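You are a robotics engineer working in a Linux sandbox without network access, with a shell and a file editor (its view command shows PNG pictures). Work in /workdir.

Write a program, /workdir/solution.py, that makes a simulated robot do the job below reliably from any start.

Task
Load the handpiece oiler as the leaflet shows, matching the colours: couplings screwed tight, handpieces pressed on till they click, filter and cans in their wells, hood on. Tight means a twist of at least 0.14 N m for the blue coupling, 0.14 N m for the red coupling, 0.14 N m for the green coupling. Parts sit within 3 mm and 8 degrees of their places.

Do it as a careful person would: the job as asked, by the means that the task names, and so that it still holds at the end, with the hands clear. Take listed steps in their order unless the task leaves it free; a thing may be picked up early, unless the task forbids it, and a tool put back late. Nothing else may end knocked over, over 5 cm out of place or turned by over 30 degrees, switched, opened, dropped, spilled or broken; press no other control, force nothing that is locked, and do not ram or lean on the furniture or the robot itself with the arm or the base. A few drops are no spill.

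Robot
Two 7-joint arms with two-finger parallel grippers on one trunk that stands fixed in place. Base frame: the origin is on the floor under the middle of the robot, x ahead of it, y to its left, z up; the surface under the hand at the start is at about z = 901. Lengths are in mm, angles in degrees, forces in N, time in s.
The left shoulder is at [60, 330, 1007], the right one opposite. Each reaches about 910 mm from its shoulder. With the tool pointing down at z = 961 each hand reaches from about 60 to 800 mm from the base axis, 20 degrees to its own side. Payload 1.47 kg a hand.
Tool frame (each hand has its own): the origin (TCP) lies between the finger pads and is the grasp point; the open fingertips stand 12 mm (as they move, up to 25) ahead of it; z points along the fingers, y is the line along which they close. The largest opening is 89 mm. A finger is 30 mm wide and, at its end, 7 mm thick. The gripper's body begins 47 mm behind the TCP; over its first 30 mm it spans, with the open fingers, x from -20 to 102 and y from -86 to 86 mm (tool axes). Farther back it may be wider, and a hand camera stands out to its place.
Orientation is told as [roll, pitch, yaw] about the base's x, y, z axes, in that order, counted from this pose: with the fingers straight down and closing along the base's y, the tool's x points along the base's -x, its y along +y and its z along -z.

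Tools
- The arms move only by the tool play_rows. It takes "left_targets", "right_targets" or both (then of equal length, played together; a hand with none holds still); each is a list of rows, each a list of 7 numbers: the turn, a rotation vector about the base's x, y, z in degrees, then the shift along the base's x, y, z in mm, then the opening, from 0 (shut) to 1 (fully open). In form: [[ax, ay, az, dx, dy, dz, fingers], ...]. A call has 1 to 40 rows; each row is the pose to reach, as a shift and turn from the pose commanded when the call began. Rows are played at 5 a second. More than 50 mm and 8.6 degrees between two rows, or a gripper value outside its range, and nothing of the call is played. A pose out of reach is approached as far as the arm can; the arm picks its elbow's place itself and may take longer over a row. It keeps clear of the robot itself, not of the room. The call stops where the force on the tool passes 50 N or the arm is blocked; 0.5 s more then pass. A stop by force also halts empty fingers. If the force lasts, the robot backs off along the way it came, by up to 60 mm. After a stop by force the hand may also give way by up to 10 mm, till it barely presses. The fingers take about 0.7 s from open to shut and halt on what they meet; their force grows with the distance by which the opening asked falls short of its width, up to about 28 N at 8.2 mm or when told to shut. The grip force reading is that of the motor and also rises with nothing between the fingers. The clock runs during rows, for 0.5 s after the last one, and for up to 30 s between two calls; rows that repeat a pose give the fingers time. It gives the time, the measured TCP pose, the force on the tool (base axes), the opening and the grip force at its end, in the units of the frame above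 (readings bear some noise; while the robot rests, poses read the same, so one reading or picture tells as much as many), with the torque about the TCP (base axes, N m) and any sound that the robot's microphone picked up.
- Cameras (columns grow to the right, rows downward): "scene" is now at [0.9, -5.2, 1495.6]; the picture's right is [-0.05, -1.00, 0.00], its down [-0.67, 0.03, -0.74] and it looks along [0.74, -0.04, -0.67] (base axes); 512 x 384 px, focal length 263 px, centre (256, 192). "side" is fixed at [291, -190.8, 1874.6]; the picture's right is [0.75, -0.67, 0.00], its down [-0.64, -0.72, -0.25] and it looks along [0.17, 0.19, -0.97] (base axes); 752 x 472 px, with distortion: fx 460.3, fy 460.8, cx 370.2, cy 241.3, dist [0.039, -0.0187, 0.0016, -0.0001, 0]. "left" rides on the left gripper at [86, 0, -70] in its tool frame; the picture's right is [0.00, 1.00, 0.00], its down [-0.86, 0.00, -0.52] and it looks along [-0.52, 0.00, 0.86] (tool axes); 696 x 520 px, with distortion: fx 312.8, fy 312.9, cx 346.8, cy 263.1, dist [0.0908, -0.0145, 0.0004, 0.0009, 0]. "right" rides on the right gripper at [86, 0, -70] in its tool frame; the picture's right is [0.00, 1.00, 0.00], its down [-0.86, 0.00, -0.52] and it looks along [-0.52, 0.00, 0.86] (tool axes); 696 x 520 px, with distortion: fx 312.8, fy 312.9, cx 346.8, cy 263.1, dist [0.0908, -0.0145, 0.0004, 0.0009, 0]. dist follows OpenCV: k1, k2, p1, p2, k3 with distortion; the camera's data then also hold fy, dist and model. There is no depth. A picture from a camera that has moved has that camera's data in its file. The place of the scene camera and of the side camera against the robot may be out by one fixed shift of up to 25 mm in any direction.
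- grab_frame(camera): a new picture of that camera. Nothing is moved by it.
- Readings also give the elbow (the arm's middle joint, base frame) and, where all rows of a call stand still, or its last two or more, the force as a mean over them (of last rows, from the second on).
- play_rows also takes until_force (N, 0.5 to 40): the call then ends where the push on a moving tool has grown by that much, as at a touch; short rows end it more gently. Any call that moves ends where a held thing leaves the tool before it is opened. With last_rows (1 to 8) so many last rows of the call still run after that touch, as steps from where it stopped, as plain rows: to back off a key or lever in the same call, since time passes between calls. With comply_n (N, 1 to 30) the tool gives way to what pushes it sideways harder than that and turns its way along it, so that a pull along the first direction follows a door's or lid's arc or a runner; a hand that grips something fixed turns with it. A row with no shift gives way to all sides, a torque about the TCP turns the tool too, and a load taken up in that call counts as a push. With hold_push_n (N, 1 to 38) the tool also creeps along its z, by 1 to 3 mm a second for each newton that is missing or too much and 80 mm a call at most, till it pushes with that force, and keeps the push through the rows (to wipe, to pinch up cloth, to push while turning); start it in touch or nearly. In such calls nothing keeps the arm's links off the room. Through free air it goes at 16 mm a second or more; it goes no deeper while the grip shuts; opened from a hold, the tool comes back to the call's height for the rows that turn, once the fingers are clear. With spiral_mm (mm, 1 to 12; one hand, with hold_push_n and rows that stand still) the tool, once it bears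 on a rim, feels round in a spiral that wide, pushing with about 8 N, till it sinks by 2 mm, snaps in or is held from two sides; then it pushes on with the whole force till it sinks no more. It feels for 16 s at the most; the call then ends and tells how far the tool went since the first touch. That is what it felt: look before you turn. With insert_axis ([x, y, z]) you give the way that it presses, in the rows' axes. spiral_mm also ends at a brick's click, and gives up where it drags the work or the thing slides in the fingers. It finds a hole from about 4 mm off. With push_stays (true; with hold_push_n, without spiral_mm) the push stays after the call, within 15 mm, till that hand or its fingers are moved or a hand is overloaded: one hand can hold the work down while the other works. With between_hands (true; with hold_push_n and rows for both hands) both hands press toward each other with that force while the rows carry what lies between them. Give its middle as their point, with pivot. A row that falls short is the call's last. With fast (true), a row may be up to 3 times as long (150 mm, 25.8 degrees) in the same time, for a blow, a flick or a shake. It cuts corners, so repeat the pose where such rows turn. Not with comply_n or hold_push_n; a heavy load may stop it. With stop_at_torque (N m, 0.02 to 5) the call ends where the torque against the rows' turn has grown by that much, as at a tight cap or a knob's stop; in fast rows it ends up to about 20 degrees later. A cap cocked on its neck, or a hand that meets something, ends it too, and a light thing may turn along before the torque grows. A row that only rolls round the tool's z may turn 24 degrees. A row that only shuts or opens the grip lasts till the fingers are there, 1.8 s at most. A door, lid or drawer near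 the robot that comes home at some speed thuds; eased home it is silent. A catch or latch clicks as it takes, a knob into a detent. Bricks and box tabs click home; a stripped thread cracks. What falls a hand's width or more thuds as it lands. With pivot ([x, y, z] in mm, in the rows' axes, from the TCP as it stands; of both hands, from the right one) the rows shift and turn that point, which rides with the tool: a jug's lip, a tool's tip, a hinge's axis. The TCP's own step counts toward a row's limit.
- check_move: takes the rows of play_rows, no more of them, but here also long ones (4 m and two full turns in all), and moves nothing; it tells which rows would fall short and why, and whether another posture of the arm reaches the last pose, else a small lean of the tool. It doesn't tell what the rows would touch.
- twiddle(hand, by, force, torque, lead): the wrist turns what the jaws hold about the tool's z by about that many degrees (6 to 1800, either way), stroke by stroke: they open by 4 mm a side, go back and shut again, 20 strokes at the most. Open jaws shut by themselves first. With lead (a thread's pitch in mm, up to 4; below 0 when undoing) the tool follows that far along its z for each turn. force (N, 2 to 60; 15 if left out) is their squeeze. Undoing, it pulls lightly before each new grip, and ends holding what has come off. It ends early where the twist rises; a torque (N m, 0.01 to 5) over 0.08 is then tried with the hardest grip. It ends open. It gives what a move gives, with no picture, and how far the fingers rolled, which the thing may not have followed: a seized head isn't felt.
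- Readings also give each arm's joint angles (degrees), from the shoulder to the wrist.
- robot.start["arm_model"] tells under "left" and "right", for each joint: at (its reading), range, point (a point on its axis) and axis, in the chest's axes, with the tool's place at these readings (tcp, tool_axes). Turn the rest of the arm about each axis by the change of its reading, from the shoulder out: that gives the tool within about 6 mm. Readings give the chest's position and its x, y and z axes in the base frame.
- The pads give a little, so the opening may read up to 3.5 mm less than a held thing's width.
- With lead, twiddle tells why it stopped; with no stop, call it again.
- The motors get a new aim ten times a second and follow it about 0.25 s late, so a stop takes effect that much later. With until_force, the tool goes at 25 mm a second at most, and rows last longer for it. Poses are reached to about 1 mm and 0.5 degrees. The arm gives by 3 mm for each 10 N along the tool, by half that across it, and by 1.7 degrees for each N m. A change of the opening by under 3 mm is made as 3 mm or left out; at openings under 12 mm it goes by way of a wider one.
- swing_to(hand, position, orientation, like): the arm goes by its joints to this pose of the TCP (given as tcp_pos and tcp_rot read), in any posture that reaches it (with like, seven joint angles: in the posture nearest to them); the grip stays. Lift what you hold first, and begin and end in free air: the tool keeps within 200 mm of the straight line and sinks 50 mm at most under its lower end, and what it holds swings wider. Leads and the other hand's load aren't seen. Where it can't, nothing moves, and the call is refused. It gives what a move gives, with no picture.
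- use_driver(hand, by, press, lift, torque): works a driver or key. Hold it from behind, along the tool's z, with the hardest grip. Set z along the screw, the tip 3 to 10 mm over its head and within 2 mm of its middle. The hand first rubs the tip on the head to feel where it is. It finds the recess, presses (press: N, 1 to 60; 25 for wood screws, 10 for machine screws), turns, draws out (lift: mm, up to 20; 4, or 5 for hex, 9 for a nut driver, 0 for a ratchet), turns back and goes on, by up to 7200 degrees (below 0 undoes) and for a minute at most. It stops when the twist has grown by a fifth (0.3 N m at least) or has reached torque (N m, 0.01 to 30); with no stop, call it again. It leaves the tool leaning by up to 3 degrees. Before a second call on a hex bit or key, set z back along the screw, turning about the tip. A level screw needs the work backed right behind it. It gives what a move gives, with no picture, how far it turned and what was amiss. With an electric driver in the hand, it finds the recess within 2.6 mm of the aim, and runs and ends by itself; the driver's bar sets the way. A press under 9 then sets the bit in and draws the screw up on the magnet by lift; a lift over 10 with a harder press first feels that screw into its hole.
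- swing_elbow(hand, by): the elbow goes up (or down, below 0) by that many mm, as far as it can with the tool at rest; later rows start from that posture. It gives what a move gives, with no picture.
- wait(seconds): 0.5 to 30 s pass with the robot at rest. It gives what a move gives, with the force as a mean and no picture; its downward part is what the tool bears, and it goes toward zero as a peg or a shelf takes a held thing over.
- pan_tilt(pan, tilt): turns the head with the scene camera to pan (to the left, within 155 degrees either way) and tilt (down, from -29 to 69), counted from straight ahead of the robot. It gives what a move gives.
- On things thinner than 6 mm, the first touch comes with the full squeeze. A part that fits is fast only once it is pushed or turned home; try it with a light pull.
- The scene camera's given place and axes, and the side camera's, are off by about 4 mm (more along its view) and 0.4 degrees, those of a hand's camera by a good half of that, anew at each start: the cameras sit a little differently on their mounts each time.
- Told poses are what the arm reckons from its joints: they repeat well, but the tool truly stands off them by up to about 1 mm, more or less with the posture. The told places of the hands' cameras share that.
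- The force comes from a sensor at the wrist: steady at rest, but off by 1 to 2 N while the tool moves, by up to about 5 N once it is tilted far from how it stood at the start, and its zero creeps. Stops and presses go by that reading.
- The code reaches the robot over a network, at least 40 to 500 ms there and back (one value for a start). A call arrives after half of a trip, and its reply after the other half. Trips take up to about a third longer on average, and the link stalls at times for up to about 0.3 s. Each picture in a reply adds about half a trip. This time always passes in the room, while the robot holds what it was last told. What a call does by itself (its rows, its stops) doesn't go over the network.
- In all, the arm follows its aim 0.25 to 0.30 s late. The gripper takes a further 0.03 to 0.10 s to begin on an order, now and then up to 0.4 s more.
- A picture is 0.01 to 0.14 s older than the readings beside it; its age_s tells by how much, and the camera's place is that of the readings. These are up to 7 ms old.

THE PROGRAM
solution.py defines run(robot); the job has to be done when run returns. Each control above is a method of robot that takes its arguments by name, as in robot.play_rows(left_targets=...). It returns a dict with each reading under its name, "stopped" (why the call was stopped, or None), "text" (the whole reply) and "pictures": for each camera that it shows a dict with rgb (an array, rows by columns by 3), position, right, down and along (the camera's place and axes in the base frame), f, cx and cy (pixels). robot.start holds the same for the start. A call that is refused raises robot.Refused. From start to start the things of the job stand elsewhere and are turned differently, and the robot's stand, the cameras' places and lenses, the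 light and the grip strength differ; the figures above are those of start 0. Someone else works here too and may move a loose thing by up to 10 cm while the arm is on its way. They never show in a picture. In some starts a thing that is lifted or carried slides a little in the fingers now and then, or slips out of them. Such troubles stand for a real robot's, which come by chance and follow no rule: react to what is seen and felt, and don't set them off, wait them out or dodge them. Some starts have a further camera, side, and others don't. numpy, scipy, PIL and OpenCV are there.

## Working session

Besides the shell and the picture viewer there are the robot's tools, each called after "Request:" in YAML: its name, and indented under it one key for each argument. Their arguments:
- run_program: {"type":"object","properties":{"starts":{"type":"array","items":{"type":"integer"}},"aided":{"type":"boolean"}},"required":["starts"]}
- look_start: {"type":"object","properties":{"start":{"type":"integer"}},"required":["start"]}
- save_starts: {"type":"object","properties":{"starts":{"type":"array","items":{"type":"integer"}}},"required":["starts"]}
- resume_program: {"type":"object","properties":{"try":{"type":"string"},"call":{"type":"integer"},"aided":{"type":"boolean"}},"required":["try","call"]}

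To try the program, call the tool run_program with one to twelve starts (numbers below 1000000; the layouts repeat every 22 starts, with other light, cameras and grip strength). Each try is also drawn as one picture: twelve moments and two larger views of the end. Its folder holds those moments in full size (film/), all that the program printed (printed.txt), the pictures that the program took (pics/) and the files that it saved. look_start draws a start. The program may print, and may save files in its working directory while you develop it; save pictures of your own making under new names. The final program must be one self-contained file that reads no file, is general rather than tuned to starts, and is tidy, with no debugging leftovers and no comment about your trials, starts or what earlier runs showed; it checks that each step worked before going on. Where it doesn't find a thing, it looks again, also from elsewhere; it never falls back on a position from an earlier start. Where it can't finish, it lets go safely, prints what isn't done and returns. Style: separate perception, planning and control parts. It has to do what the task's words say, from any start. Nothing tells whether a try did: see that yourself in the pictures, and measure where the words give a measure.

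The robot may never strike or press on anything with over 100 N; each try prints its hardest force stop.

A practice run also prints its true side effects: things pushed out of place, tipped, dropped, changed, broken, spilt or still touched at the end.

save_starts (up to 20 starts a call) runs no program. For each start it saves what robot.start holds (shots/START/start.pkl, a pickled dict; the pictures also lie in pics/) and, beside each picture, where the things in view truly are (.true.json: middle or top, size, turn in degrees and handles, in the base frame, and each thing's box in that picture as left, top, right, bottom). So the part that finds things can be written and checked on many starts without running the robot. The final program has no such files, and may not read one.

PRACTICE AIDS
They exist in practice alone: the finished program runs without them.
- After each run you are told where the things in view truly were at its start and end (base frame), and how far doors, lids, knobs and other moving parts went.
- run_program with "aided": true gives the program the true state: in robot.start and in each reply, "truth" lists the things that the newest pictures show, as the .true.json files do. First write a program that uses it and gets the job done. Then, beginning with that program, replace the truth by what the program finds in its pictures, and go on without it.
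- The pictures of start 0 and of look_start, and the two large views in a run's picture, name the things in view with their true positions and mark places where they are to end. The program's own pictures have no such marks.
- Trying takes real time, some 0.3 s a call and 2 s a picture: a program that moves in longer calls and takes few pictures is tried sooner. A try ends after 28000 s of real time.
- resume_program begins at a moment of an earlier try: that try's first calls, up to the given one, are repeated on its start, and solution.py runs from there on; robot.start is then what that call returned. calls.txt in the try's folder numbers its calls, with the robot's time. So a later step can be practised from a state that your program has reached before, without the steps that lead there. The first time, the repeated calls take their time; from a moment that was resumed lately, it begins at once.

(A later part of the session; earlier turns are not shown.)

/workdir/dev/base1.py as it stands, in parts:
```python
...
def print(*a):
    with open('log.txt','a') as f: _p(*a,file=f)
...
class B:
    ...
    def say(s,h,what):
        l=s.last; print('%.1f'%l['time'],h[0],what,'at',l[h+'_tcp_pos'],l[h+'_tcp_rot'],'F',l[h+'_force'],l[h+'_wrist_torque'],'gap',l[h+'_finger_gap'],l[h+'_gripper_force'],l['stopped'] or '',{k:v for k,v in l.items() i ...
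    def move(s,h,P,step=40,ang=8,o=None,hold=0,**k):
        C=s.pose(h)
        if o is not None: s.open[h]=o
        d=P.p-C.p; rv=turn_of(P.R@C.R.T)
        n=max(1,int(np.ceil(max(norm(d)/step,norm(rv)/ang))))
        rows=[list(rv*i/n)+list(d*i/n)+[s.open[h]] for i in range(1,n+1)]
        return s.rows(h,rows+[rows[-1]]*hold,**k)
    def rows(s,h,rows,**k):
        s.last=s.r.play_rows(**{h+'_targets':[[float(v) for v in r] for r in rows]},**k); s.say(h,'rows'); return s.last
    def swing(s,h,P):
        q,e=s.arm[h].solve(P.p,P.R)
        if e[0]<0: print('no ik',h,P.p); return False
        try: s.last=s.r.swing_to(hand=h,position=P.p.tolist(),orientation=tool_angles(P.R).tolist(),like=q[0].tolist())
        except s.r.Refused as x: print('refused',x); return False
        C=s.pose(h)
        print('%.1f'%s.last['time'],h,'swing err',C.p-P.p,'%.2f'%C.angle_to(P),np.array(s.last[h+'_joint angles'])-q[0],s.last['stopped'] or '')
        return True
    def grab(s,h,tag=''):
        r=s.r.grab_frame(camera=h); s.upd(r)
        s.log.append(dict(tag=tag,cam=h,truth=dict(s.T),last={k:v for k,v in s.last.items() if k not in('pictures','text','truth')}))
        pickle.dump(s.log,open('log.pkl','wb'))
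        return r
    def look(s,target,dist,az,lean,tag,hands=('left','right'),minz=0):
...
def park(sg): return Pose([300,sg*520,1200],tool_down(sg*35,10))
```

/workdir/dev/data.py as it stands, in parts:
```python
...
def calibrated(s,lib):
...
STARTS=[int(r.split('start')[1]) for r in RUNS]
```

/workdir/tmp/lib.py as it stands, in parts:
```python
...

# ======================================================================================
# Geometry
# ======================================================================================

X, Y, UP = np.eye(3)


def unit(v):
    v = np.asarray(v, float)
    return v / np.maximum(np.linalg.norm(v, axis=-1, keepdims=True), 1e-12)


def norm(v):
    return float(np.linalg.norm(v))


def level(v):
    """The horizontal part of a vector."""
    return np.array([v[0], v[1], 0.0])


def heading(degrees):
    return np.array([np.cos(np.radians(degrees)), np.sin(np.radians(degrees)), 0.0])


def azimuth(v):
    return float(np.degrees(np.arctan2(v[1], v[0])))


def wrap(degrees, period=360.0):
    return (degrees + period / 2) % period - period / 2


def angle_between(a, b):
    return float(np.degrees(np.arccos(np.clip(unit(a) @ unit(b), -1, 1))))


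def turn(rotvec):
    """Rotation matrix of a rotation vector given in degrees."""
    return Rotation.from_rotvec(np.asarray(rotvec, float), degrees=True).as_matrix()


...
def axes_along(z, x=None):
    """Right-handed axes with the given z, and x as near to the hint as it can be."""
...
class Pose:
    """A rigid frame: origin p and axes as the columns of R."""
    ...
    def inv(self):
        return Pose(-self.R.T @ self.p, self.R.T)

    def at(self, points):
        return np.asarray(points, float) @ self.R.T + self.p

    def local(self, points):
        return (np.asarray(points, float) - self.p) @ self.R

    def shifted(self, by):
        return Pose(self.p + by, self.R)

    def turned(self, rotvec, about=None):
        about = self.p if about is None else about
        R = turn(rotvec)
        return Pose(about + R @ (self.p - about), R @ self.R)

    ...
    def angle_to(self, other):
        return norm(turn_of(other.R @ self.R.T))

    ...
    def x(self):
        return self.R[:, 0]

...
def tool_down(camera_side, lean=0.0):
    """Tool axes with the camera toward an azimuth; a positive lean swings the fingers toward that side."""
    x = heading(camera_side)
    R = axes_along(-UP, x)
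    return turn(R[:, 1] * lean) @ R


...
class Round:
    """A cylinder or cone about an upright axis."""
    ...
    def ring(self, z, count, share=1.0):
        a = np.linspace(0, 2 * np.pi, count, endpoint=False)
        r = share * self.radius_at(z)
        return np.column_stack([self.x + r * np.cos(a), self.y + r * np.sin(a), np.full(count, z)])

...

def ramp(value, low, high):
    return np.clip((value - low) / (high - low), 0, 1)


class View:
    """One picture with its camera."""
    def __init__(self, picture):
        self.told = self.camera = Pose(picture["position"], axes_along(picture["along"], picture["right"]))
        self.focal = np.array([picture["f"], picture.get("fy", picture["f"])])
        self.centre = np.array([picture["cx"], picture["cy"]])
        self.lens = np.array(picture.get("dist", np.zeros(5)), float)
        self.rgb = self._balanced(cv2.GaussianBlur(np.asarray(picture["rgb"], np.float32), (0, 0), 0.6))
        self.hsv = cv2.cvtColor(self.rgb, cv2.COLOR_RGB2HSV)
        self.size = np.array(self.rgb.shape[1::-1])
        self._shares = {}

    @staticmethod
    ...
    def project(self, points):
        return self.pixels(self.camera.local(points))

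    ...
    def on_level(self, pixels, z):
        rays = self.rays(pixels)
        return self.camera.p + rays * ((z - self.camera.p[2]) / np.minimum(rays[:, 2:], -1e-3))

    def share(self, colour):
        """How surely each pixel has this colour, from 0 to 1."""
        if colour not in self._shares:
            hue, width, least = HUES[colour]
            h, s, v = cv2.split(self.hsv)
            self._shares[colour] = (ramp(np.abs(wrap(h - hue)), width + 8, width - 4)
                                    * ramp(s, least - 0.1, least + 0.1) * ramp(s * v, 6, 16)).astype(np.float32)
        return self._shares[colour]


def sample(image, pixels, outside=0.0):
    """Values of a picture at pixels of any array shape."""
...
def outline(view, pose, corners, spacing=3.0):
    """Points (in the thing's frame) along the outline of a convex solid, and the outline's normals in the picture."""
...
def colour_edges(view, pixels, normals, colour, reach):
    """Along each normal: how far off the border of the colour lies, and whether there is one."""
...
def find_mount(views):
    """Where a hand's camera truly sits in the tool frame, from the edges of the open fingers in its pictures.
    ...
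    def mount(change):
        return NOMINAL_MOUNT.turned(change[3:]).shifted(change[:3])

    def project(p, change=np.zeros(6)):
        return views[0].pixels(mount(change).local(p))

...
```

View /workdir/tmp/m.png

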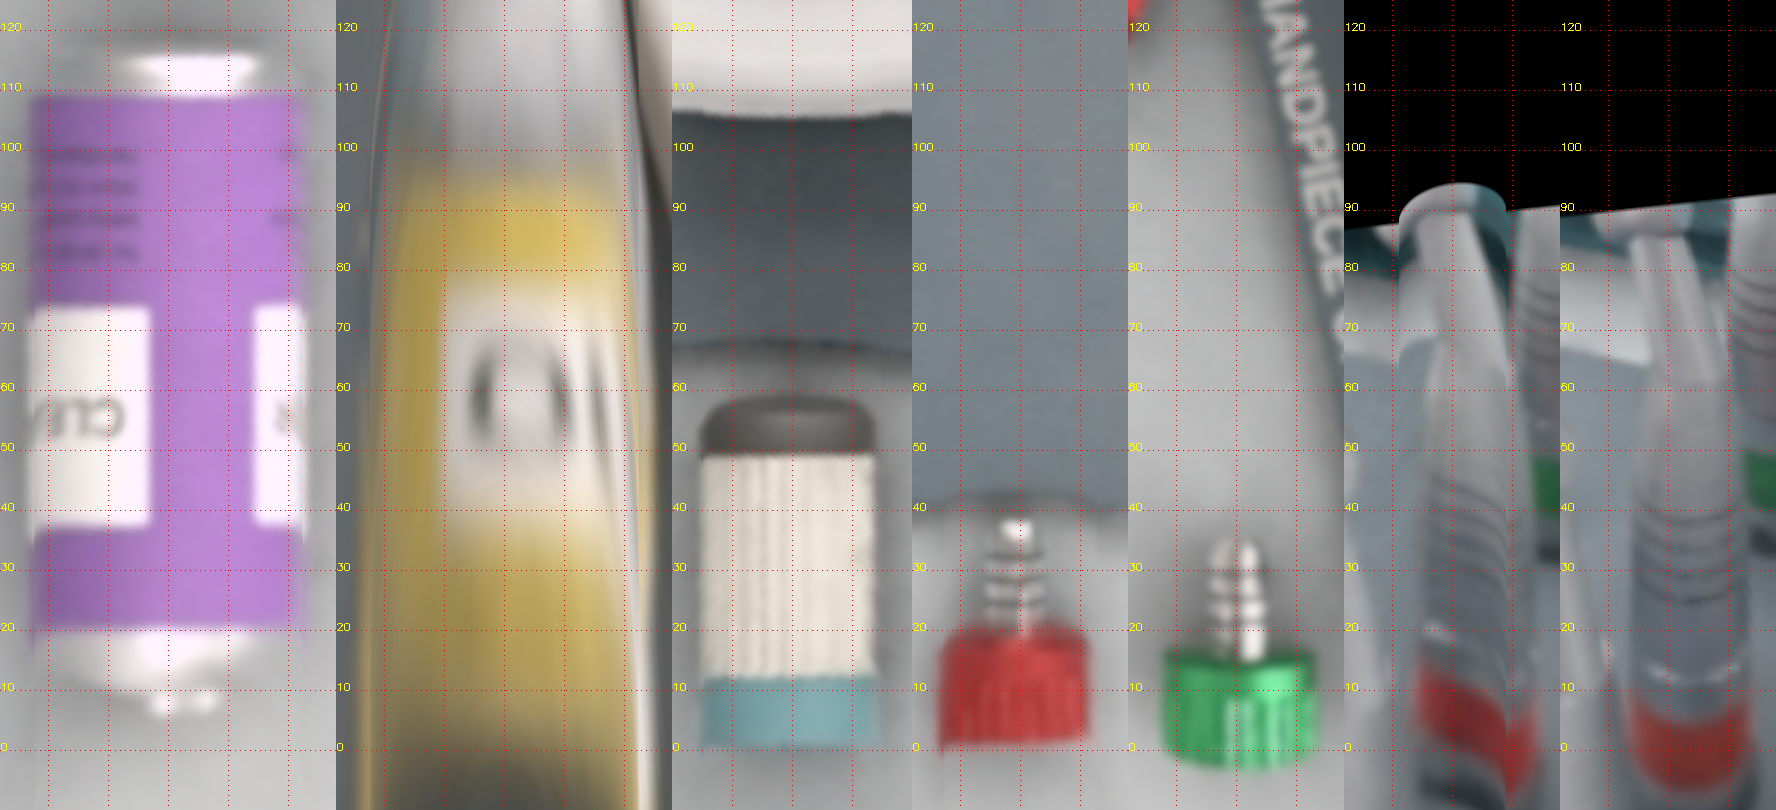

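```bash
cd /workdir; cat > tmp/k.py <<'E'
import sys; sys.path[:0]=['dev','tmp']
from data import *
import lib,collections
from lib import *
np.set_printoptions(precision=2,suppress=True,linewidth=170)
S=collections.defaultdict(list)
for s in STARTS:
    L=calibrated(s,lib); T=L[-1]['truth']; sc=T['splash hood']['size'][0]/180
    o=T['handpiece oiler']; O=Pose(o['centre'][:2]+[o['foot_top_z'][0]],turn(UP*(o['yaw']+90)))
    for e in L[1:]:
        v=e['view']
        def add(k,P):
            px=v.project(np.atleast_2d(P))
            if (px[:,1]>310).any() or (px<20).any() or (px[:,0]>676).any(): return
            c=np.median(sample(v.rgb,px),0); h=cv2.cvtColor(c[None,None].astype(np.float32),cv2.COLOR_RGB2HSV)[0,0]
            if 'red' in k or 'cream' in k: h[0]=wrap(h[0])
            S[k].append(h)
        def front(b,r,z):
            a=azimuth(v.camera.p-b); return np.array([b+sc*(r*heading(a+d)+UP*z) for d in(-50,-25,0,25,50)])
        if e['tag']=='oiler':
            for c,k in(('blue',1),('red',0),('green',-1)): add(c+' disc',O.at(sc*Round(c,45,45,13,None,-38,58*k).ring(45,8)))
            for c,k,r,z in(('yellow',1,25,62),('teal',0,17.6,55),('purple',-1,25,62)):
                add(c+' rim',O.at(sc*Round(c,45,46,r,None,52,64*k).ring(z,8)))
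            add('white',O.at(sc*np.array([[5,30,38],[5,-30,38]]))); add('board',O.at([[0,-170,0],[-10,-170,0],[0,-235,0]]))
        if e['tag']=='survey':
            add('table',O.at([[-215,-100,-8],[-215,0,-8],[-215,50,-8]])); add('cloth',O.at([[0,-450,30],[-30,-450,30],[30,-450,30]]))
        for n,t in e['truth'].items():
            c=np.array(t['centre']); b=c-UP*t['size'][2]/2; ang=angle_between(v.camera.p-c,UP)
            if norm(v.camera.p-c)>450: continue
            if 'coupling' in n and t['tilt']==90:
                col=n.split()[0]; P=[c+9*heading(t['yaw']+a) for a in(0,90,180,270)]; p=max(P,key=lambda p:sample(v.share(col),v.project(p+np.eye(3)*6)).sum()+sample(v.share(col),v.project(p-np.eye(3)*6)).sum()); add(n,p+np.r_[np.eye(3),-np.eye(3)]*4)
            if t['tilt']: continue
            if 'ringed' in n and ang>28: add(n,front(b,9.5,7))
            if ' can' in n and ang>25: add(n,front(b,22.5,87)); add(n+' low',front(b,22.5,14))
            if 'filter' in n and s!=2:
                add('teal cap',b+UP*56*sc)
                if ang>25: add('cream',front(b,15,25)); add('teal capside',front(b,15,50))
            if 'hood' in n: add('teal handle',b+UP*149*sc); add('teal hoodtop',b+UP*138*sc+50*heading(t['yaw']))
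for k in sorted(S):
    a=np.percentile(S[k],[3,15,50,85,97],axis=0).T; print(k[:18].ljust(18),len(S[k]),a[0].round().astype(int),a[1],a[2].round().astype(int))
E
time python3 tmp/k.py
```

```text
blue coupling      105 [214 215 217 220 222] [0.64 0.7  0.75 0.8  0.84] [ 81 120 152 182 212]
blue disc          36 [217 218 219 222 225] [0.58 0.6  0.63 0.68 0.7 ] [113 133 147 167 191]
blue-ringed handpi 191 [210 215 218 221 225] [0.32 0.47 0.62 0.71 0.76] [ 44  53  70  92 103]
board              86 [193 198 202 207 210] [0.12 0.14 0.16 0.18 0.19] [ 69  73  87  97 106]
cleaner can        29 [271 273 274 278 281] [0.48 0.5  0.53 0.55 0.58] [ 75  85 124 137 156]
cleaner can low    45 [ 40 270 274 276 286] [0.06 0.42 0.49 0.53 0.57] [ 51  66  84 101 134]
cloth              31 [180 183 185 190 190] [0.38 0.44 0.46 0.5  0.56] [116 122 135 160 179]
cream              34 [26 30 35 37 40] [0.09 0.09 0.12 0.14 0.15] [ 94 120 141 154 173]
green coupling     94 [135 137 140 144 146] [0.61 0.64 0.69 0.73 0.78] [ 79  97 117 141 170]
green disc         38 [129 131 134 141 146] [0.47 0.48 0.51 0.54 0.58] [ 94 116 140 156 168]
green-ringed handp 106 [135 138 143 149 159] [0.24 0.43 0.59 0.67 0.71] [48 52 61 72 81]
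oil can            110 [42 43 45 48 49] [0.72 0.78 0.83 0.87 0.9 ] [103 141 171 194 213]
oil can low        151 [39 41 44 47 47] [0.55 0.7  0.78 0.83 0.88] [ 65  79  97 128 149]
purple rim         87 [268 271 274 278 280] [0.27 0.33 0.39 0.44 0.46] [ 99 123 138 161 178]
red coupling       103 [-4 -2  3  7  8] [0.67 0.76 0.8  0.85 0.87] [100 130 162 190 212]
red disc           46 [-5 -4 -1  5  9] [0.63 0.64 0.67 0.71 0.74] [127 151 171 195 220]
red-ringed handpie 161 [-8 -4 -1  3  5] [0.33 0.56 0.67 0.74 0.78] [ 56  66  83  98 108]
table              35 [ 42 118 199 264 340] [0.   0.   0.01 0.01 0.02] [123 133 162 178 202]
teal cap           63 [182 184 190 194 197] [0.24 0.28 0.32 0.34 0.37] [108 112 124 146 190]
teal capside       32 [181 183 190 191 196] [0.23 0.3  0.34 0.36 0.4 ] [ 67  93 105 114 133]
teal handle        74 [180 183 188 193 196] [0.13 0.21 0.31 0.35 0.36] [ 97 115 137 168 198]
teal hoodtop       99 [ 41 160 185 198 207] [0.02 0.03 0.07 0.11 0.13] [ 76 100 135 169 198]
teal rim           99 [180 182 186 193 197] [0.19 0.23 0.26 0.29 0.32] [ 89 105 121 154 164]
white              99 [  5  11  22 350 355] [0.01 0.02 0.03 0.05 0.07] [148 169 190 222 237]
yellow rim         87 [38 41 43 46 50] [0.39 0.54 0.64 0.74 0.78] [139 165 180 205 224]
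real	0m21.466s
user	0m19.725s
sys	0m1.936s
```

```bash
cd /workdir; cat > src/b_shapes.py <<'E'
# ======================================================================================
# The shapes of the things (at scale 1; the scale is measured on the oiler) and of the hand
# ======================================================================================

@dataclass(frozen=True)
class Round:
    """A cylinder or cone about an upright axis."""
    colour: str
    low: float
    high: float
    radius: float
    top_radius: float = 0.0
    x: float = 0.0
    y: float = 0.0

    def scaled(self, s):
        return Round(self.colour, *(s * v for v in (self.low, self.high, self.radius, self.top_radius, self.x, self.y)))

    @property
    def middle(self):
        return np.array([self.x, self.y, (self.low + self.high) / 2])

    def radius_at(self, z):
        return np.interp(z, [self.low, self.high], [self.radius, self.top_radius]) if self.top_radius else self.radius

    def ring(self, z, count, share=1.0):
        a = np.linspace(0, 2 * np.pi, count, endpoint=False)
        r = share * self.radius_at(z)
        return np.column_stack([self.x + r * np.cos(a), self.y + r * np.sin(a), np.full(count, z)])

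    def corners(self, count=48):
        return np.vstack([self.ring(self.low, count), self.ring(self.high, count)])

    def skin(self):
        """Points all over the surface."""
        levels = np.linspace(self.low, self.high, int((self.high - self.low) / 10) + 2)
        return np.vstack([self.ring(z, 12) for z in levels])

    def distance(self, p):
        out = np.hypot(p[..., 0] - self.x, p[..., 1] - self.y) - self.radius_at(p[..., 2])
        over = np.abs(p[..., 2] - self.middle[2]) - (self.high - self.low) / 2
        return np.hypot(np.maximum(out, 0), np.maximum(over, 0)) + np.minimum(np.maximum(out, over), 0)


@dataclass(frozen=True)
class Box:
    colour: str
    low: tuple
    high: tuple

    def scaled(self, s):
        return Box(self.colour, tuple(s * v for v in self.low), tuple(s * v for v in self.high))

    @property
    def middle(self):
        return np.add(self.low, self.high) / 2

    def corners(self, count=None):
        return np.array(list(itertools.product(*zip(self.low, self.high))), float)

    def skin(self, spacing=14.0):
        """Points all over the surface."""
        lines = [np.linspace(a, b, int((b - a) / spacing) + 2) for a, b in zip(self.low, self.high)]
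        points = np.array(list(itertools.product(*lines)))
        return points[self.distance(points) > -1e-6]

    def distance(self, p):
        d = np.abs(p - self.middle) - np.subtract(self.high, self.low) / 2
        return np.linalg.norm(np.maximum(d, 0), axis=-1) + np.minimum(d.max(-1), 0)


@dataclass(eq=False)
class Thing:
    """A rigid thing. Its frame has the origin in the middle of its foot and z upward; it is known by solids[0]."""
    name: str
    kind: str
    solids: list
    pose: Pose = None
    seat: Pose = None
    seated: bool = False

    @property
    def key(self):
        return self.solids[0]

    @property
    def colour(self):
        return self.key.colour

    @property
    def height(self):
        return max(s.corners(4)[:, 2].max() for s in self.solids)

    @property
    def centre(self):
        return self.pose.at(self.key.middle)

    @property
    def upright(self):
        return self.pose.z[2] > 0.9

    def skin(self):
        return np.vstack([s.skin() for s in self.solids])

    def distance(self, local_points):
        return np.min([s.distance(local_points) for s in self.solids], 0)


# The oiler's frame: origin under its middle on the board, x toward the wells, y to the left.
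STUD_X, WELL_X, DECK_Z, PLATE_Z, STUD_TOP = -38.0, 52.0, 38.0, 45.1, 55.0
STUD_Y = {"blue": 58.0, "red": 0.0, "green": -58.0}
WELL_Y = {"yellow": 64.0, "teal": 0.0, "purple": -64.0}
BOARD_THICKNESS = 7.7
OILER_MARKS = ([Round(c, PLATE_Z - 0.01, PLATE_Z, 17.85, 0, STUD_X, y) for c, y in STUD_Y.items()]
               + [Round(c, DECK_Z, 62.2, 26.7, 0, WELL_X, WELL_Y[c]) for c in ("yellow", "purple")]
               + [Round("teal", DECK_Z, 55.3, 19.3, 0, WELL_X, 0)])
OILER_BODY = ([Box("white", (-88, -102, 0), (88, 102, DECK_Z)), Box("steel", (-65, -87, DECK_Z), (-11, 87, PLATE_Z))]
              + [Round("steel", PLATE_Z, STUD_TOP, 4, 0, STUD_X, y) for y in STUD_Y.values()])


def make_parts(scale):
    """The loose parts in the leaflet's order, each with its seat in the oiler's frame."""
    def part(name, kind, seat, *solids):
        return Thing(name, kind, [s.scaled(scale) for s in solids], seat=Pose(scale * np.array(seat)))

    couplings = [part(f"{c} coupling", "coupling", (STUD_X, y, PLATE_Z), Round(c, 0, 16, 12.8),
                      Round("steel", 16, 35, 4.8)) for c, y in STUD_Y.items()]
    handpieces = [part(f"{c}-ringed handpiece", "handpiece", (STUD_X, y, PLATE_Z + 16), Round(c, 3, 11, 9.6),
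                       Round("steel", 0, 3, 9.6), Round("steel", 11, 42, 10), Round("steel", 42, 64, 10, 7),
                       Round("steel", 64, 86, 7, 0, 3), Box("steel", (-2, -5, 86), (17, 5, 96)))
                  for c, y in STUD_Y.items()]
    mist_filter = part("mist filter", "filter", (WELL_X, 0, DECK_Z), Round("teal", 44, 56, 15),
                       Round("cream", 7, 44, 14.8), Round("black", 0, 7, 15))
    cans = [part(name, "can", (WELL_X, WELL_Y[c], DECK_Z), Round(c, 7, 96, 22.5), Round("steel", 0, 7, 22.5),
                 Round("steel", 96, 110, 22.5, 14), Round("steel", 110, 116, 13))
            for name, c in (("cleaner can", "purple"), ("oil can", "yellow"))]
    hood = part("splash hood", "hood", (STUD_X, 0, DECK_Z), Box("teal", (-7, -22, 138), (7, 22, 149)),
                Box("clear", (-30, -90, 0), (30, 90, 138)))
    return couplings + handpieces + [mist_filter] + cans + [hood]


WIDEST_GAP = 88.8


def fingertip(gap):
    """How far the fingertips stand ahead of the TCP: they swing on links of 55 mm."""
    return np.sqrt(55.0 ** 2 - (gap / 2 - 8.94) ** 2) - 30.04


def finger_boxes(gap):
    """Finger, knuckle and link of both sides, in the tool frame."""
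    y, z = gap / 2, fingertip(gap)
    one_side = [((-15, y, z - 39), (15, y + 8, z)), ((-10, y - 4, z - 54), (10, y + 19, z - 39)),
                ((-12, y - 12, z - 70), (12, y + 36, z - 51))]
    return ([Box("black", a, b) for a, b in one_side]
            + [Box("black", (a[0], -b[1], a[2]), (b[0], -a[1], b[2])) for a, b in one_side])


E
python3 - <<'E'
s=open('/workdir/src/c_view.py').read()
a=s.index('HUES =');b=s.index('def ramp')
s='''# ======================================================================================
# Perception
# ======================================================================================

# Hue, its spread, and the least and greatest saturation.
HUES = {"red": (0, 14, 0.40, 2), "yellow": (45, 12, 0.45, 2), "green": (140, 20, 0.34, 2),
        "teal": (187, 14, 0.21, 0.62), "blue": (220, 11, 0.42, 2), "purple": (275, 18, 0.28, 2),
        "cream": (33, 22, 0.065, 0.3)}


'''+s[b:]
s=s.replace('''            hue, width, least = HUES[colour]
            h, s, v = cv2.split(self.hsv)
            self._shares[colour] = (ramp(np.abs(wrap(h - hue)), width + 8, width - 4)
                                    * ramp(s, least - 0.1, least + 0.1) * ramp(s * v, 6, 16)).astype(np.float32)
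        return self._shares[colour]
''','''            hue, spread, least, most = HUES[colour]
            h, s, v = cv2.split(self.hsv)
            self._shares[colour] = (ramp(np.abs(wrap(h - hue)), spread + 6, spread - 2) * ramp(s * v, 3, 8)
                                    * ramp(s, 0.78 * least, 1.22 * least) * ramp(s, most, 0.8 * most)).astype(np.float32)
        return self._shares[colour]

    def ride_on(self, tool, mount, gap):
        """Makes this a hand camera's view: sets its true place and blanks out the hand."""
        self.camera = tool @ mount
        self.open[:] = 1
        for box in finger_boxes(gap) + [Box("white", (-22, -86, -62), (22, 86, -47))]:
            self.paint(self.open, tool.at(box.corners()), 0, 3)

    def paint(self, image, corners, value, grown=0):
        """Fills the outline of a convex solid."""
        seen = self.camera.local(corners)
        if (seen[:, 2] > 5).all():
            hull = cv2.convexHull(np.round(self.pixels(seen)).astype(np.int32))
            cv2.fillConvexPoly(image, hull, float(value))
            if grown:
                cv2.polylines(image, [hull], True, float(value), 2 * grown)

    def past(self, things, colour):
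        """For each pixel, how far one sees past these things; 0 where they show the same colour."""
        depth = np.full(self.open.shape, 1e4, np.float32)
        solids = [(norm(t.pose.at(s.middle) - self.camera.p), t.pose.at(s.corners(16)), s.colour)
                  for t in things for s in t.solids if s.colour != "clear"]
        for distance, corners, _ in sorted(solids, key=lambda s: -s[0]):
            self.paint(depth, corners, distance)
        for _, corners, own in solids:
            if own == colour:
                self.paint(depth, corners, 0, 2)
        return depth * self.open
''')
s=s.replace("        self._shares = {}\n","        self.open = np.ones(self.rgb.shape[:2], np.float32)\n        self._shares = {}\n")
s=s.replace("self.hsv = cv2.cvtColor(self.rgb, cv2.COLOR_RGB2HSV)","self.hsv = cv2.cvtColor(cv2.GaussianBlur(self.rgb, (0, 0), 0.6), cv2.COLOR_RGB2HSV)\n        self.grey = self.rgb.mean(2)")
open('/workdir/src/c_view.py','w').write(s)
E
cat > src/e_find.py <<'E'
def fit_outlines(sights, solids, place, spreads, reaches, opaque=()):
    """Moves a model until the outlines of its coloured solids lie on the colour borders in all views.

    sights are pairs of a view and its depth map, place(change) gives pose and scale, and spreads tell how large
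    each change may be expected. Gives pose, scale and the share of the visible outline that fits.
    """
    spreads = np.array(spreads, float)
    change, fitting = np.zeros(len(spreads)), 0.0
    for reach in reaches:
        pose, scale = place(change)
        matches, visible = [], 0
        for (view, depth), solid in itertools.product(sights, solids):
            points, normals = outline(view, pose, scale * solid.corners())
            pixels = view.project(pose.at(points))
            seen = sample(depth, pixels) > np.linalg.norm(pose.at(points) - view.camera.p, axis=1)
            seen &= ~hidden(points, pose.local(view.camera.p), [s for s in opaque if s is not solid], 0.6)
            offsets, found = colour_edges(view, pixels, normals, solid.colour, reach)
            visible += seen.sum()
            found &= seen
            if found.any():
                matches.append((view, points[found] / scale, normals[found], (pixels + offsets[:, None] * normals)[found]))
        if not matches:
            break

        def misfit(c):
            at, size = place(c)
            return np.concatenate([((v.project(at.at(size * p)) - edge) * n).sum(1) for v, p, n, edge in matches])

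        def cost(c):
            off = misfit(c) / (0.2 * reach)
            return np.append(0.5 * np.sign(off) * np.sqrt(np.log1p(off ** 2)), c / spreads)

        change = least_squares(cost, change, x_scale=spreads, max_nfev=12).x
        fitting = (np.abs(misfit(change)) < 1.3).sum() / max(visible, 12)
    return *place(change), float(fitting)


def hidden(points, eye, solids, depth=0.0):
    """Which points lie behind one of the solids as seen from the eye, all in one frame."""
    if not solids:
        return np.zeros(points.shape[:-1], bool)
    along = np.array([2, 5, 9, 14, 20, 28, 38, 50, 65, 80, 95.0])
    way = points[..., None, :] + along[:, None] * unit(eye - points)[..., None, :]
    return np.any([(s.distance(way) < -depth).any(-1) for s in solids], 0)


def agreement(sights, solids, places, axes, opaque=()):
    """For many poses: how well the solids are filled with their colours, and free of them just outside (0 to 1)."""
    round_about = np.linspace(0, 2 * np.pi, 10, endpoint=False)
    scores = []
    for solid in solids:
        others = [s for s in opaque if s is not solid]
        corners = solid.corners(12) - solid.middle
        middles = places + axes @ solid.middle
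        total, weight = np.zeros(len(places)), np.zeros(len(places))
        for view, depth in sights:
            pixels = view.project(middles)
            if not ((pixels > -30) & (pixels < view.size + 30)).all(1).any():
                continue
            eye = np.einsum("nij,ni->nj", axes, view.camera.p - places)
            sight = unit(eye - solid.middle)
            across = unit(np.cross(sight, UP + 1e-3 * X))
            outward = (np.cos(round_about)[:, None] * across[:, None]
                       + np.sin(round_about)[:, None] * np.cross(sight, across)[:, None])
            rim = corners[(outward @ corners.T).argmax(2)]
            rim, outward = (np.concatenate([a, (a + np.roll(a, 1, 1)) / 2], 1) for a in (rim, outward))
            distance = np.linalg.norm(middles - view.camera.p, axis=1)
            margin = 1.5 + 1.8 * distance / view.focal[0]
            points = solid.middle + np.concatenate([0.75 * rim, rim + margin[:, None, None] * outward], 1)
            pixels = view.project(places[:, None] + points @ axes.transpose(0, 2, 1))
            seen = sample(depth, pixels) > distance[:, None]
            seen[:, :20] &= ~hidden(points[:, :20], eye[:, None], others)
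            share = sample(view.share(solid.colour), pixels) * seen
            inside, outside = (share[:, k].sum(1) / np.maximum(seen[:, k].sum(1), 1) for k in (np.s_[:20], np.s_[20:]))
            total += seen[:, :20].mean(1) * (inside - outside)
            weight += seen[:, :20].mean(1)
        scores.append(total / (weight + 0.12))
    return np.mean(scores, 0)


def blobs(view, colour, depth):
    """Middles and areas of the patches of a colour."""
    mask = ((view.share(colour) > 0.5) & (depth > 0)).astype(np.uint8)
    _, _, stats, middles = cv2.connectedComponentsWithStats(cv2.morphologyEx(mask, cv2.MORPH_OPEN, np.ones((2, 2))))
    keep = np.flatnonzero(stats[1:, cv2.CC_STAT_AREA] >= 8) + 1
    keep = keep[np.argsort(-stats[keep, cv2.CC_STAT_AREA])][:25]
    return middles[keep] - 0.5, stats[keep, cv2.CC_STAT_AREA]


def stacked(poses):
    return np.array([p.p for p in poses]), np.array([p.R for p in poses])


def fit_oiler(views, pose, scale, spreads, reaches, things=()):
    def place(c):
        return pose.turned(c[3] * UP).shifted(c[:3]), scale + c[4]

    return fit_outlines([(v, v.past(things, None)) for v in views], OILER_MARKS, place, spreads, reaches)


def find_oiler(views, surface_z):
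    """The oiler's pose and scale, from its row of blue, red and green discs and its wells; or None."""
    sights = [(v, v.past([], None)) for v in views]
    z = surface_z + BOARD_THICKNESS
    poses = []
    for view, depth in sights:
        spots = {c: blobs(view, c, depth)[0][:5] for c in STUD_Y}
        for first, second in itertools.combinations([c for c in STUD_Y if len(spots[c])], 2):
            for a, b in itertools.product(*(view.on_level(spots[c], z + PLATE_Z) for c in (first, second))):
                if abs(norm(a - b) / (STUD_Y[first] - STUD_Y[second]) - 1) < 0.2:
                    R = turn((azimuth(a - b) - 90) * UP)
                    poses.append(Pose(a - R @ [STUD_X, STUD_Y[first], PLATE_Z], R))
    if not poses:
        return None
    order = np.argsort(-agreement(sights, OILER_MARKS, *stacked(poses)))
    for index in order[:3]:
        pose, scale, fitting = fit_oiler(views, poses[index], 1.0, (10, 10, 10, 5, 0.1), (12, 8, 4, 3))
        if fitting > 0.4:
            return pose, scale
    return None


def resting_axes(part):
    """The ways in which a part can stand or lie, each with the height of its key solid over the surface."""
    lying = [axes_along(heading(a), UP) for a in range(0, 360, 20)]
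    standing = [turn(a * UP) for a in range(-90, 90, 15)] if part.kind == "hood" else [np.eye(3)]
    if part.kind == "filter":
        standing.append(turn(180 * X))
    lowest = part.skin() if part.kind != "handpiece" else part.solids[1].corners()
    return [(R, ((part.key.middle - lowest) @ R[2]).max()) for R in standing + lying]


def turned_over(part, pose):
    """The pose with the key solid in the same place but the other way round."""
    return pose.turned(180 * pose.x, pose.at(part.key.middle))


def top_evidence(sights, part, pose):
    """How much the pictures speak for a can's label or a coupling's ringed spigot being where this pose has them."""
    total = 0.0
    for view, depth in sights:
        eye = pose.local(view.camera.p)
        facing = unit(level(eye))
        if part.kind == "can":
            heights = np.linspace(0.66, 0.76, 4) * part.key.high
            band = np.array([[part.key.radius * heading(azimuth(facing) + a) + z * UP for z in heights]
                             for a in range(-60, 61, 15)])
        else:
            spigot = part.solids[1]
            band = np.array([[spigot.radius * heading(azimuth(facing) + a) + z * UP
                              for z in np.linspace(spigot.low + 2, spigot.high - 1, 20)] for a in (-50, -25, 0, 25, 50)])
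        pixels = view.project(pose.at(band))
        seen = sample(depth, pixels) > norm(eye)
        colour = sample(view.share(part.colour), pixels)
        if part.kind == "can":
            total += ((1 - colour) * seen).mean()
        else:
            light = np.log(sample(view.grey, pixels) + 20)
            plain = seen & (colour < 0.3)
            ripple = np.abs(light[:, 2:-2] - (light[:, :-4] + light[:, 4:]) / 2)
            total += (np.minimum(ripple, 0.25) * plain[:, :-4] * plain[:, 4:]).mean()
    return total


def coloured(part):
    return [s for s in part.solids if s.colour in HUES]


def opaque(part):
    return [s for s in part.solids if s.colour != "clear"]


def refine_part(sights, part, pose, reaches=(6, 4, 3)):
    """Fits a resting part's pose to its outline; gives the pose and the share of the outline that fits."""
    centre = pose.at(part.key.middle)
    lying = abs(pose.z[2]) < 0.8
    tip_axis = unit(np.cross(pose.z, UP)) if lying else np.zeros(3)

    def place(c):
        return pose.turned(c[4] * tip_axis, centre).turned(c[3] * UP, centre).shifted(c[:3]), 1.0

    may_turn = 20 if lying or part.kind == "hood" else 1e-3
    fitted, _, fitting = fit_outlines(sights, coloured(part), place, (5, 5, 4, may_turn, 8), reaches, opaque(part))
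    return fitted, fitting


def find_part(views, part, others, levels, allowed):
    """The pose of a resting part in these views and how sure it is (0 to 1); the pose is None if it isn't seen.

    levels are the heights of the surfaces on which it may rest, and allowed(points) tells where it may be.
    """
    sights = [(v, v.past(others, part.colour)) for v in views]
    ways = resting_axes(part)
    size = norm(np.ptp(part.key.corners(), axis=0))
    spots = {}
    for view, depth in sights:
        middles, areas = blobs(view, part.colour, depth)
        for height, z in itertools.product({round(h) for _, h in ways} if len(areas) else (), levels):
            points = view.on_level(middles, z + height)
            filled = areas * (view.camera.local(points)[:, 2] / view.focal[0] / size) ** 2
            for point in points[(filled > 0.015) & (filled < 1.0) & allowed(points)]:
                spots.setdefault((height, *np.round(point / 6)), point)
    tries = [Pose(point - R @ part.key.middle, R) for (height, *_), point in spots.items()
             for R, h in ways if round(h) == height]
    if not tries:
        return None, 0.0

    def rated(poses):
        return agreement(sights, coloured(part), *stacked(poses), opaque(part))

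    best = []
    for index in np.argsort(-rated(tries))[:60]:
        pose = tries[index]
        if len(best) < 4 and all(norm(pose.at(part.key.middle) - b.at(part.key.middle)) > size / 2
                                 or abs(pose.z @ b.z) < 0.85 for b in best):
            best.append(pose)
    fits = [refine_part(sights, part, pose, (size / 5, 5, 3)) for pose in best]
    merits = (rated([pose for pose, _ in fits]) + [fitting for _, fitting in fits]) / 2
    pose = fits[merits.argmax()][0]
    if part.kind in ("coupling", "can") and abs(pose.z[2]) < 0.8:
        pose = max(pose, turned_over(part, pose), key=lambda p: top_evidence(sights, part, p))
    return pose, float(merits.max())


E
cat > dev/mk.sh <<'E'
cd /workdir; cat src/a_geom.py src/b_shapes.py src/c_view.py src/d_calib.py src/e_find.py src/p_kin.py > tmp/lib.py
E
sh dev/mk.sh; cat > dev/t_find.py <<'E'
import sys,time; sys.path[:0]=['dev','tmp']
from data import *
import lib
from lib import *
np.set_printoptions(precision=1,suppress=True,linewidth=170)
for s in [int(a) for a in sys.argv[1:]] or STARTS:
    L=calibrated(s,lib); T=L[-1]['truth']; t0=time.time()
    V=[e['view'] for e in L if e['tag']=='survey']
    O,sc=find_oiler(V,901); o=T['handpiece oiler']
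    oiler=Thing('oiler','oiler',[x.scaled(sc) for x in OILER_MARKS+OILER_BODY],O)
    lf=T['leaflet']
    out=[f"{s} oiler {O.p-(o['centre'][:2]+[o['foot_top_z'][0]])} {azimuth(O.x)-o['yaw']-90:.1f} {sc*204-o['size'][0]:.1f} leaf {O.local(lf['centre'])} {lf['yaw']-o['yaw']} {lf['size']}"]
    known=[oiler]
    def allowed(p):
        l=O.local(p); return (l[:,0]>-420)&(l[:,0]<230)&(abs(l[:,1])<520)
    parts=make_parts(sc)
    for part in sorted(parts,key=lambda p:['can','hood','coupling','handpiece','filter'].index(p.kind)):
        pose,m=find_part(V,part,known,[O.p[2]-4],allowed); t=T[part.name]
        if pose is None: out.append('\n  '+part.name+' NONE'); continue
        part.pose=pose; known.append(part)
        err=pose.at([3.5*(part.kind=='handpiece'),0,part.height/2])-t['centre']
        if norm(err)>2.5 or m<0.55 or abs(angle_between(pose.z,UP)-t['tilt'])>6: out.append(f"\n  {part.name} {m:.2f} {err} tilt {angle_between(pose.z,UP):.0f}/{t['tilt']}")
    print(*out,'%.0fs'%(time.time()-t0),flush=True)
E
export OMP_NUM_THREADS=1; python3 dev/t_find.py 0 1 2 3 5 8 >tmp/a.txt & OMP_NUM_THREADS=1 python3 dev/t_find.py 10 12 14 15 16 18 20 > tmp/b.txt; wait; cat tmp/a.txt tmp/b.txt
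```

```text
0 oiler [ 0.8  0.3 -0. ] 0.4 0.4 leaf [257.2  60.5 122. ] 0.0 [411.0, 188.0, 260.0] 
  cleaner can 0.52 [ 1.5  1.2 -1.3] tilt 0/0 
  oil can 0.56 [ 1.6  1.3 -2.7] tilt 0/0 
  blue-ringed handpiece 0.77 [ 2.7  2.4 -2. ] tilt 0/0 
  red-ringed handpiece 0.74 [ 2.   0.1 -2.3] tilt 0/0 
  green-ringed handpiece 0.72 [ 1.9 -0.9 -2.5] tilt 0/0 4s
1 oiler [ 0.2 -1.2 -1.5] 0.7 0.4 leaf [257.2 -61.1 124.5] 1.0 [412.0, 189.0, 261.0] 
  cleaner can 0.52 [ 1.3 -1.  -3.1] tilt 0/0 
  oil can 0.55 [ 0.9 -1.4 -3. ] tilt 0/0 
  splash hood 0.73 [-1.8 -2.3 -3.3] tilt 0/0 
  red-ringed handpiece 0.81 [ 1.5 -1.6 -2.4] tilt 0/0 
  green-ringed handpiece 0.73 [ 2.4 -3.2 -2.1] tilt 0/0 5s
2 oiler [ 1.   1.2 -0.2] 0.2 -0.5 leaf [253.8   7.8 115.2] -4.0 [388.0, 178.0, 245.0] 
  cleaner can 0.34 [ 0.5  0.4 -3.4] tilt 0/0 
  oil can 0.55 [ 0.1  0.3 -3. ] tilt 0/0 
  blue-ringed handpiece 0.26 [ 29.2  25.4 -38.5] tilt 92/0 
  green-ringed handpiece 0.74 [ 1.3 -1.1 -3. ] tilt 0/0 
  mist filter 0.26 [-0.6  1.1 -1.1] tilt 0/0 4s
3 oiler [0.1 1.  0.1] 0.2 0.0 leaf [254.4 -26.2 120.9] -2.0 [407.0, 187.0, 257.0] 
  oil can 0.54 [-0.3  0.8 -2.8] tilt 0/0 
  blue-ringed handpiece 0.27 [ 40.   22.  -44.1] tilt 91/0 
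  green-ringed handpiece 0.76 [ 1.7 -1.9 -1.8] tilt 0/0 4s
5 oiler [ 0.3 -1.3 -0.1] 0.4 0.3 leaf [242.5  12.2 124.1] 0.0 [419.0, 192.0, 264.0] 
  oil can 0.52 [ 0.  -1.7 -2.8] tilt 0/0 
  splash hood 0.62 [-1.9 -4.1 -5.3] tilt 0/0 
  green-ringed handpiece 0.75 [ 1.4 -3.3 -0.9] tilt 0/0 4s
8 oiler [-0.   1.7  0.3] -0.2 0.0 leaf [253.3  -2.6 118.7] -3.0 [401.0, 184.0, 253.0] 
  cleaner can 0.58 [-0.7  0.6 -2.4] tilt 0/0 
  splash hood 0.59 [-1.  -0.1 -7. ] tilt 0/0 
  blue-ringed handpiece 0.28 [ 24.5  28.4 -36.3] tilt 90/0 
  red-ringed handpiece 0.77 [-0.   2.4 -0.9] tilt 0/0 4s
10 oiler [ 0.8 -0.5 -0.2] -0.0 -0.1 leaf [261.  -28.7 123.2] 1.0 [415.0, 190.0, 262.0] 
  cleaner can 0.48 [-0.5 -0.1 -2.2] tilt 0/0 
  oil can 0.50 [-0.  -0.6 -2.7] tilt 0/0 
  splash hood 0.74 [-0.9 -1.7 -2.1] tilt 0/0 
  blue coupling 0.71 [-1.1  1.4 -1.9] tilt 88/90 
  blue-ringed handpiece 0.31 [ 28.3 -11.6 -37.2] tilt 87/0 4s
12 oiler [ 0.5 -0.   1.7] -0.1 -0.6 leaf [257.6 -23.3 119.3] -3.0 [405.0, 186.0, 256.0] 
  splash hood 0.66 [ 0.4 -0.6 -8.4] tilt 0/0 4s
14 oiler [-0.6 -2.3 -1.9] -0.1 0.0 leaf [253.7  45.5 122.9] 4.0 [407.0, 187.0, 257.0] 
  cleaner can 0.56 [ 0.2 -1.8 -4.5] tilt 0/0 
  oil can 0.60 [-0.6 -2.6 -2.5] tilt 0/0 
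  splash hood 0.27 [-401.7 -211.1  -52. ] tilt 90/0 
  green-ringed handpiece 0.63 [ 1.7 -6.1 -2.7] tilt 0/0 
  mist filter 0.09 [317.7 384.7   1.7] tilt 89/90 4s
15 oiler [ 1.3  0.5 -0.7] 0.2 -0.1 leaf [251.4  20.3 123.7] -4.0 [416.0, 191.0, 263.0] 
  cleaner can 0.50 [ 1.3 -0.5 -0.6] tilt 90/91 
  oil can 0.59 [ 1.1  0.5 -2.8] tilt 0/0 
  splash hood 0.88 [-2.4 -2.1  3.8] tilt 0/0 
  blue-ringed handpiece 0.77 [1.5 2.1 0.5] tilt 0/0 4s
16 oiler [0.1 0.7 0.7] 0.1 -0.5 leaf [256.   68.5 116.3] -3.0 [396.0, 182.0, 250.0] 
  oil can 0.49 [ 0.3 -0.3 -1.8] tilt 0/0 
  red-ringed handpiece 0.26 [ 34.8  16.2 -41.3] tilt 93/0 4s
18 oiler [-0.6 -1.  -0. ] 0.5 0.2 leaf [260.2  35.2 121. ] 2.0 [406.0, 186.0, 257.0] 
  cleaner can 0.53 [-0.5 -1.1 -2.5] tilt 0/0 
  oil can 0.58 [-0.8 -1.7 -2.6] tilt 0/0 
  splash hood 0.24 [-308.   -54.   -30.7] tilt 103/0 4s
20 oiler [-0.   0.7 -0.4] -0.0 0.4 leaf [241.6 -49.8 124.4] 1.0 [415.0, 190.0, 262.0] 
  cleaner can 0.53 [-0.1  0.9 -2.5] tilt 0/0 
  oil can 0.53 [ 0.4  1.2 -1.8] tilt 0/0 
  splash hood 0.64 [-2.6  0.5  0.3] tilt 0/0 
  blue-ringed handpiece 0.72 [ 1.5  2.9 -0.1] tilt 0/0 
  green-ringed handpiece 0.73 [ 2.  -1.4 -0.5] tilt 0/0 5s
```

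```bash
cd /workdir; cat >> dev/base1.py <<'E'
class C(B):
    def view(s,h,tag=''):
        v=View(s.grab(h,tag)['pictures'][h])
        if h in s.mount: v.ride_on(v.told@s.told[h].inv(),s.mount[h],s.last[h+'_finger_gap'])
        return v
    def setup(s):
        st=s.r.start; s.mount={}; s.V=[]
        s.told={h:s.pose(h).inv()@View(st['pictures'][h]).told for h in s.arm}
        for h,sg in(('left',1),('right',-1)): s.swing(h,park(sg))
        for h,sg in(('left',1),('right',-1)):
            V=[]
            for x,y,l in((400,330,45),(400,70,45),(540,70,35),(540,330,35)):
                s.swing(h,Pose([x,sg*y,1170],tool_down(0,l))); V.append(s.view(h,'survey'))
            s.swing(h,park(sg)); s.mount[h]=find_mount(V)[0]
            for v in V: v.ride_on(v.told@s.told[h].inv(),s.mount[h],88.8)
            s.V+=V
        s.O,s.sc=find_oiler(s.V,901); print('oiler',s.O.p,azimuth(s.O.x),s.sc)
        s.oiler=Thing('oiler','oiler',[x.scaled(s.sc) for x in OILER_MARKS+OILER_BODY],s.O); known=[s.oiler]
        s.P={p.name:p for p in make_parts(s.sc)}
        for part in sorted(s.P.values(),key=lambda p:['can','hood','coupling','handpiece','filter'].index(p.kind)):
            part.pose,m=find_part(s.V,part,known,[s.O.p[2]-4],lambda p:s.O.local(p)[:,0]<230); known.append(part); print(part.name,part.pose.p,m)
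    def exact(s,h,P,**k):
        s.move(h,P,**k)
        for i in range(3):
            C=s.pose(h); print('   err',np.round((C.p-P.p)*100),'%.2f'%C.angle_to(P))
            if norm(C.p-P.p)<.25 and C.angle_to(P)<.15: break
            s.move(h,P)
    def grip(s,h,gap,n=2):
        s.open[h]=gap/88.8; return s.rows(h,[[0]*6+[s.open[h]]]*n)
    def refit(s,h,part):
        v=s.view(h,part.name); others=[s.oiler]+[p for p in s.P.values() if p is not part]
        part.pose,f=refine_part([(w,w.past(others,part.colour)) for w in [v]+s.V[4:]],part,part.pose); print('refit',part.pose.p,f)
E
sh dev/mk.sh; cat tmp/lib.py dev/base1.py > solution.py; cat >> solution.py <<'E'
def run(robot):
    b=C(robot); b.setup(); O,sc=b.O,b.sc; h='right'
    b.swing('right',Pose([400,-120,1130],tool_down(0,0)))
    b.look([420,-120,1230],260,-90,95,'gripper',['left'])
    b.grip('right',30)
    b.swing('right',Pose([400,-120,1130],tool_down(-90,0))); b.grab('left','gripper')
    b.swing('right',Pose([400,-120,1130],tool_down(0,0))); b.grab('left','gripper')
    b.swing('left',park(1)); b.grip('right',88.8)
    for az in(-120,0,120):
        b.swing(h,Pose(O.at([-30,-20,170]),tool_down(20+az,0))); b.last=robot.wait(seconds=.5); v=b.view(h,'spin')
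        o,_,f=fit_oiler([v],O,sc,(5,5,5,2,1e-5),(6,3,3)); print('spin',az,(o.p-O.p)*100,f)
    c=b.P['red coupling']; R=tool_down(10,0); tip=fingertip(24)
    b.swing(h,Pose(c.pose.p+UP*(tip+60),R)); b.grip(h,55); b.refit(h,c)
    b.exact(h,Pose(c.pose.p+UP*(tip+3),R)); b.grip(h,0); b.move(h,b.pose(h).shifted(UP*110)); b.view(h,'held')
    S=(O@c.seat).p; R=tool_down(0,0)
    b.swing(h,Pose(S+UP*(tip+3+40),R)); b.exact(h,Pose(S+UP*(tip+3+18),R)); b.view(h,'over')
    b.move(h,Pose(S+UP*(tip+3),R),step=1.5,until_force=4); print(b.last['text']); print('base over plate',b.pose(h).p-S-UP*(tip+3))
    b.last=robot.wait(seconds=.5); b.say(h,'wait'); b.view(h,'on')
    for i in range(5):
        b.last=robot.twiddle(hand=h,by=720,force=20,torque=0.2,lead=1.5); b.say(h,'twiddle'); print(b.last['text'][-500:]); print('base over plate',b.pose(h).p-S-UP*(tip+3))
        b.view(h,'tw'); print(b.T['red coupling'])
        if b.last['stopped']: break
    b.grip(h,50); b.move(h,b.pose(h).shifted(UP*130)); b.view(h,'after'); print(b.T['red coupling'])
    p=b.P['red-ringed handpiece']; tip=fingertip(19); R=tool_down(azimuth(O.x),0)
    b.swing(h,Pose(p.pose.p+UP*(tip+110),R)); b.refit(h,p); b.grip(h,45)
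    b.exact(h,Pose(p.pose.p+UP*(tip+27),R)); b.view(h,'at'); b.grip(h,0)
    for i in range(4): b.move(h,b.pose(h).shifted(UP*5),step=2)
    b.move(h,b.pose(h).shifted(UP*95)); b.view(h,'held')
    S=(O@p.seat).p
    b.swing(h,Pose(S+UP*(tip+27+55),R)); b.exact(h,Pose(S+UP*(tip+27+25),R)); b.view(h,'over')
    for f in(4,8,12,12):
        b.move(h,Pose(S+UP*(tip+27-14),R),step=1.5,until_force=f); print('base over seat',b.pose(h).p-S-UP*(tip+27)); print(b.last['text'][-300:])
        if 'click' in b.last['text']: break
    b.view(h,'on'); print(b.T[p.name])
    b.grip(h,45); b.move(h,b.pose(h).shifted(UP*85)); b.view(h,'after'); print(b.T[p.name])
E
```

```text
(no output)
```

Request:
run_program:
  starts: [0]
  aided: true

```text
start 0: the program ran to its end; ended at 238 s after 94 calls; force stops 0; side effects: none; picture: runs/007_start0/film.png
truly, at the start (base frame, mm): oil can middle [602.0, 87.0, 963.0], turned -95.0 degrees; cleaner can middle [447.0, 62.0, 955.0], turned 175.0 degrees; mist filter middle [515.0, 195.0, 935.0], turned -177.0 degrees; splash hood middle [700.0, 134.0, 978.0], turned -95.0 degrees; blue coupling middle [438.0, -26.0, 913.0], turned -79.0 degrees; blue-ringed handpiece middle [626.0, -210.0, 958.0], turned -120.0 degrees; red coupling middle [438.0, -249.0, 918.0], turned 139.0 degrees; red-ringed handpiece middle [622.0, -269.0, 958.0], turned -95.0 degrees; green coupling middle [456.0, -328.0, 921.0], turned 170.0 degrees; green-ringed handpiece middle [617.0, -329.0, 958.0], turned -70.0 degrees; handpiece oiler middle [603.0, -65.0, 938.0], turned -95.0 degrees; handpiece board middle [598.0, -65.0, 916.0], turned -95.0 degrees
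truly, at the end (base frame, mm): oil can middle [602.0, 87.0, 963.0], turned -95.0 degrees; cleaner can middle [447.0, 62.0, 955.0], turned 175.0 degrees; mist filter middle [515.0, 195.0, 935.0], turned -177.0 degrees; splash hood middle [700.0, 134.0, 978.0], turned -95.0 degrees; blue coupling middle [438.0, -26.0, 913.0], turned -79.0 degrees; blue-ringed handpiece middle [626.0, -210.0, 958.0], turned -119.0 degrees; red coupling middle [568.0, -63.0, 967.0], turned -90.0 degrees; red-ringed handpiece middle [571.0, -63.0, 1012.0], turned -95.0 degrees; green coupling middle [456.0, -326.0, 921.0], turned 89.0 degrees; green-ringed handpiece middle [617.0, -329.0, 958.0], turned -70.0 degrees; handpiece oiler middle [603.0, -65.0, 938.0], turned -95.0 degrees; handpiece board middle [598.0, -65.0, 916.0], turned -95.0 degrees; leaflet middle [865.0, -25.0, 1031.0], turned -95.0 degrees; rumpled scrub top middle [628.0, 416.0, 945.0], its own corners (two of the hem, then the upper outer ends) [[629.0, 322.0, 905.0], [610.0, 428.0, 903.0], [750.0, 325.0, 913.0], [563.0, 352.0, 902.0]], the middle of its top edge [669.0, 523.0, 906.0], 12% lying open
```

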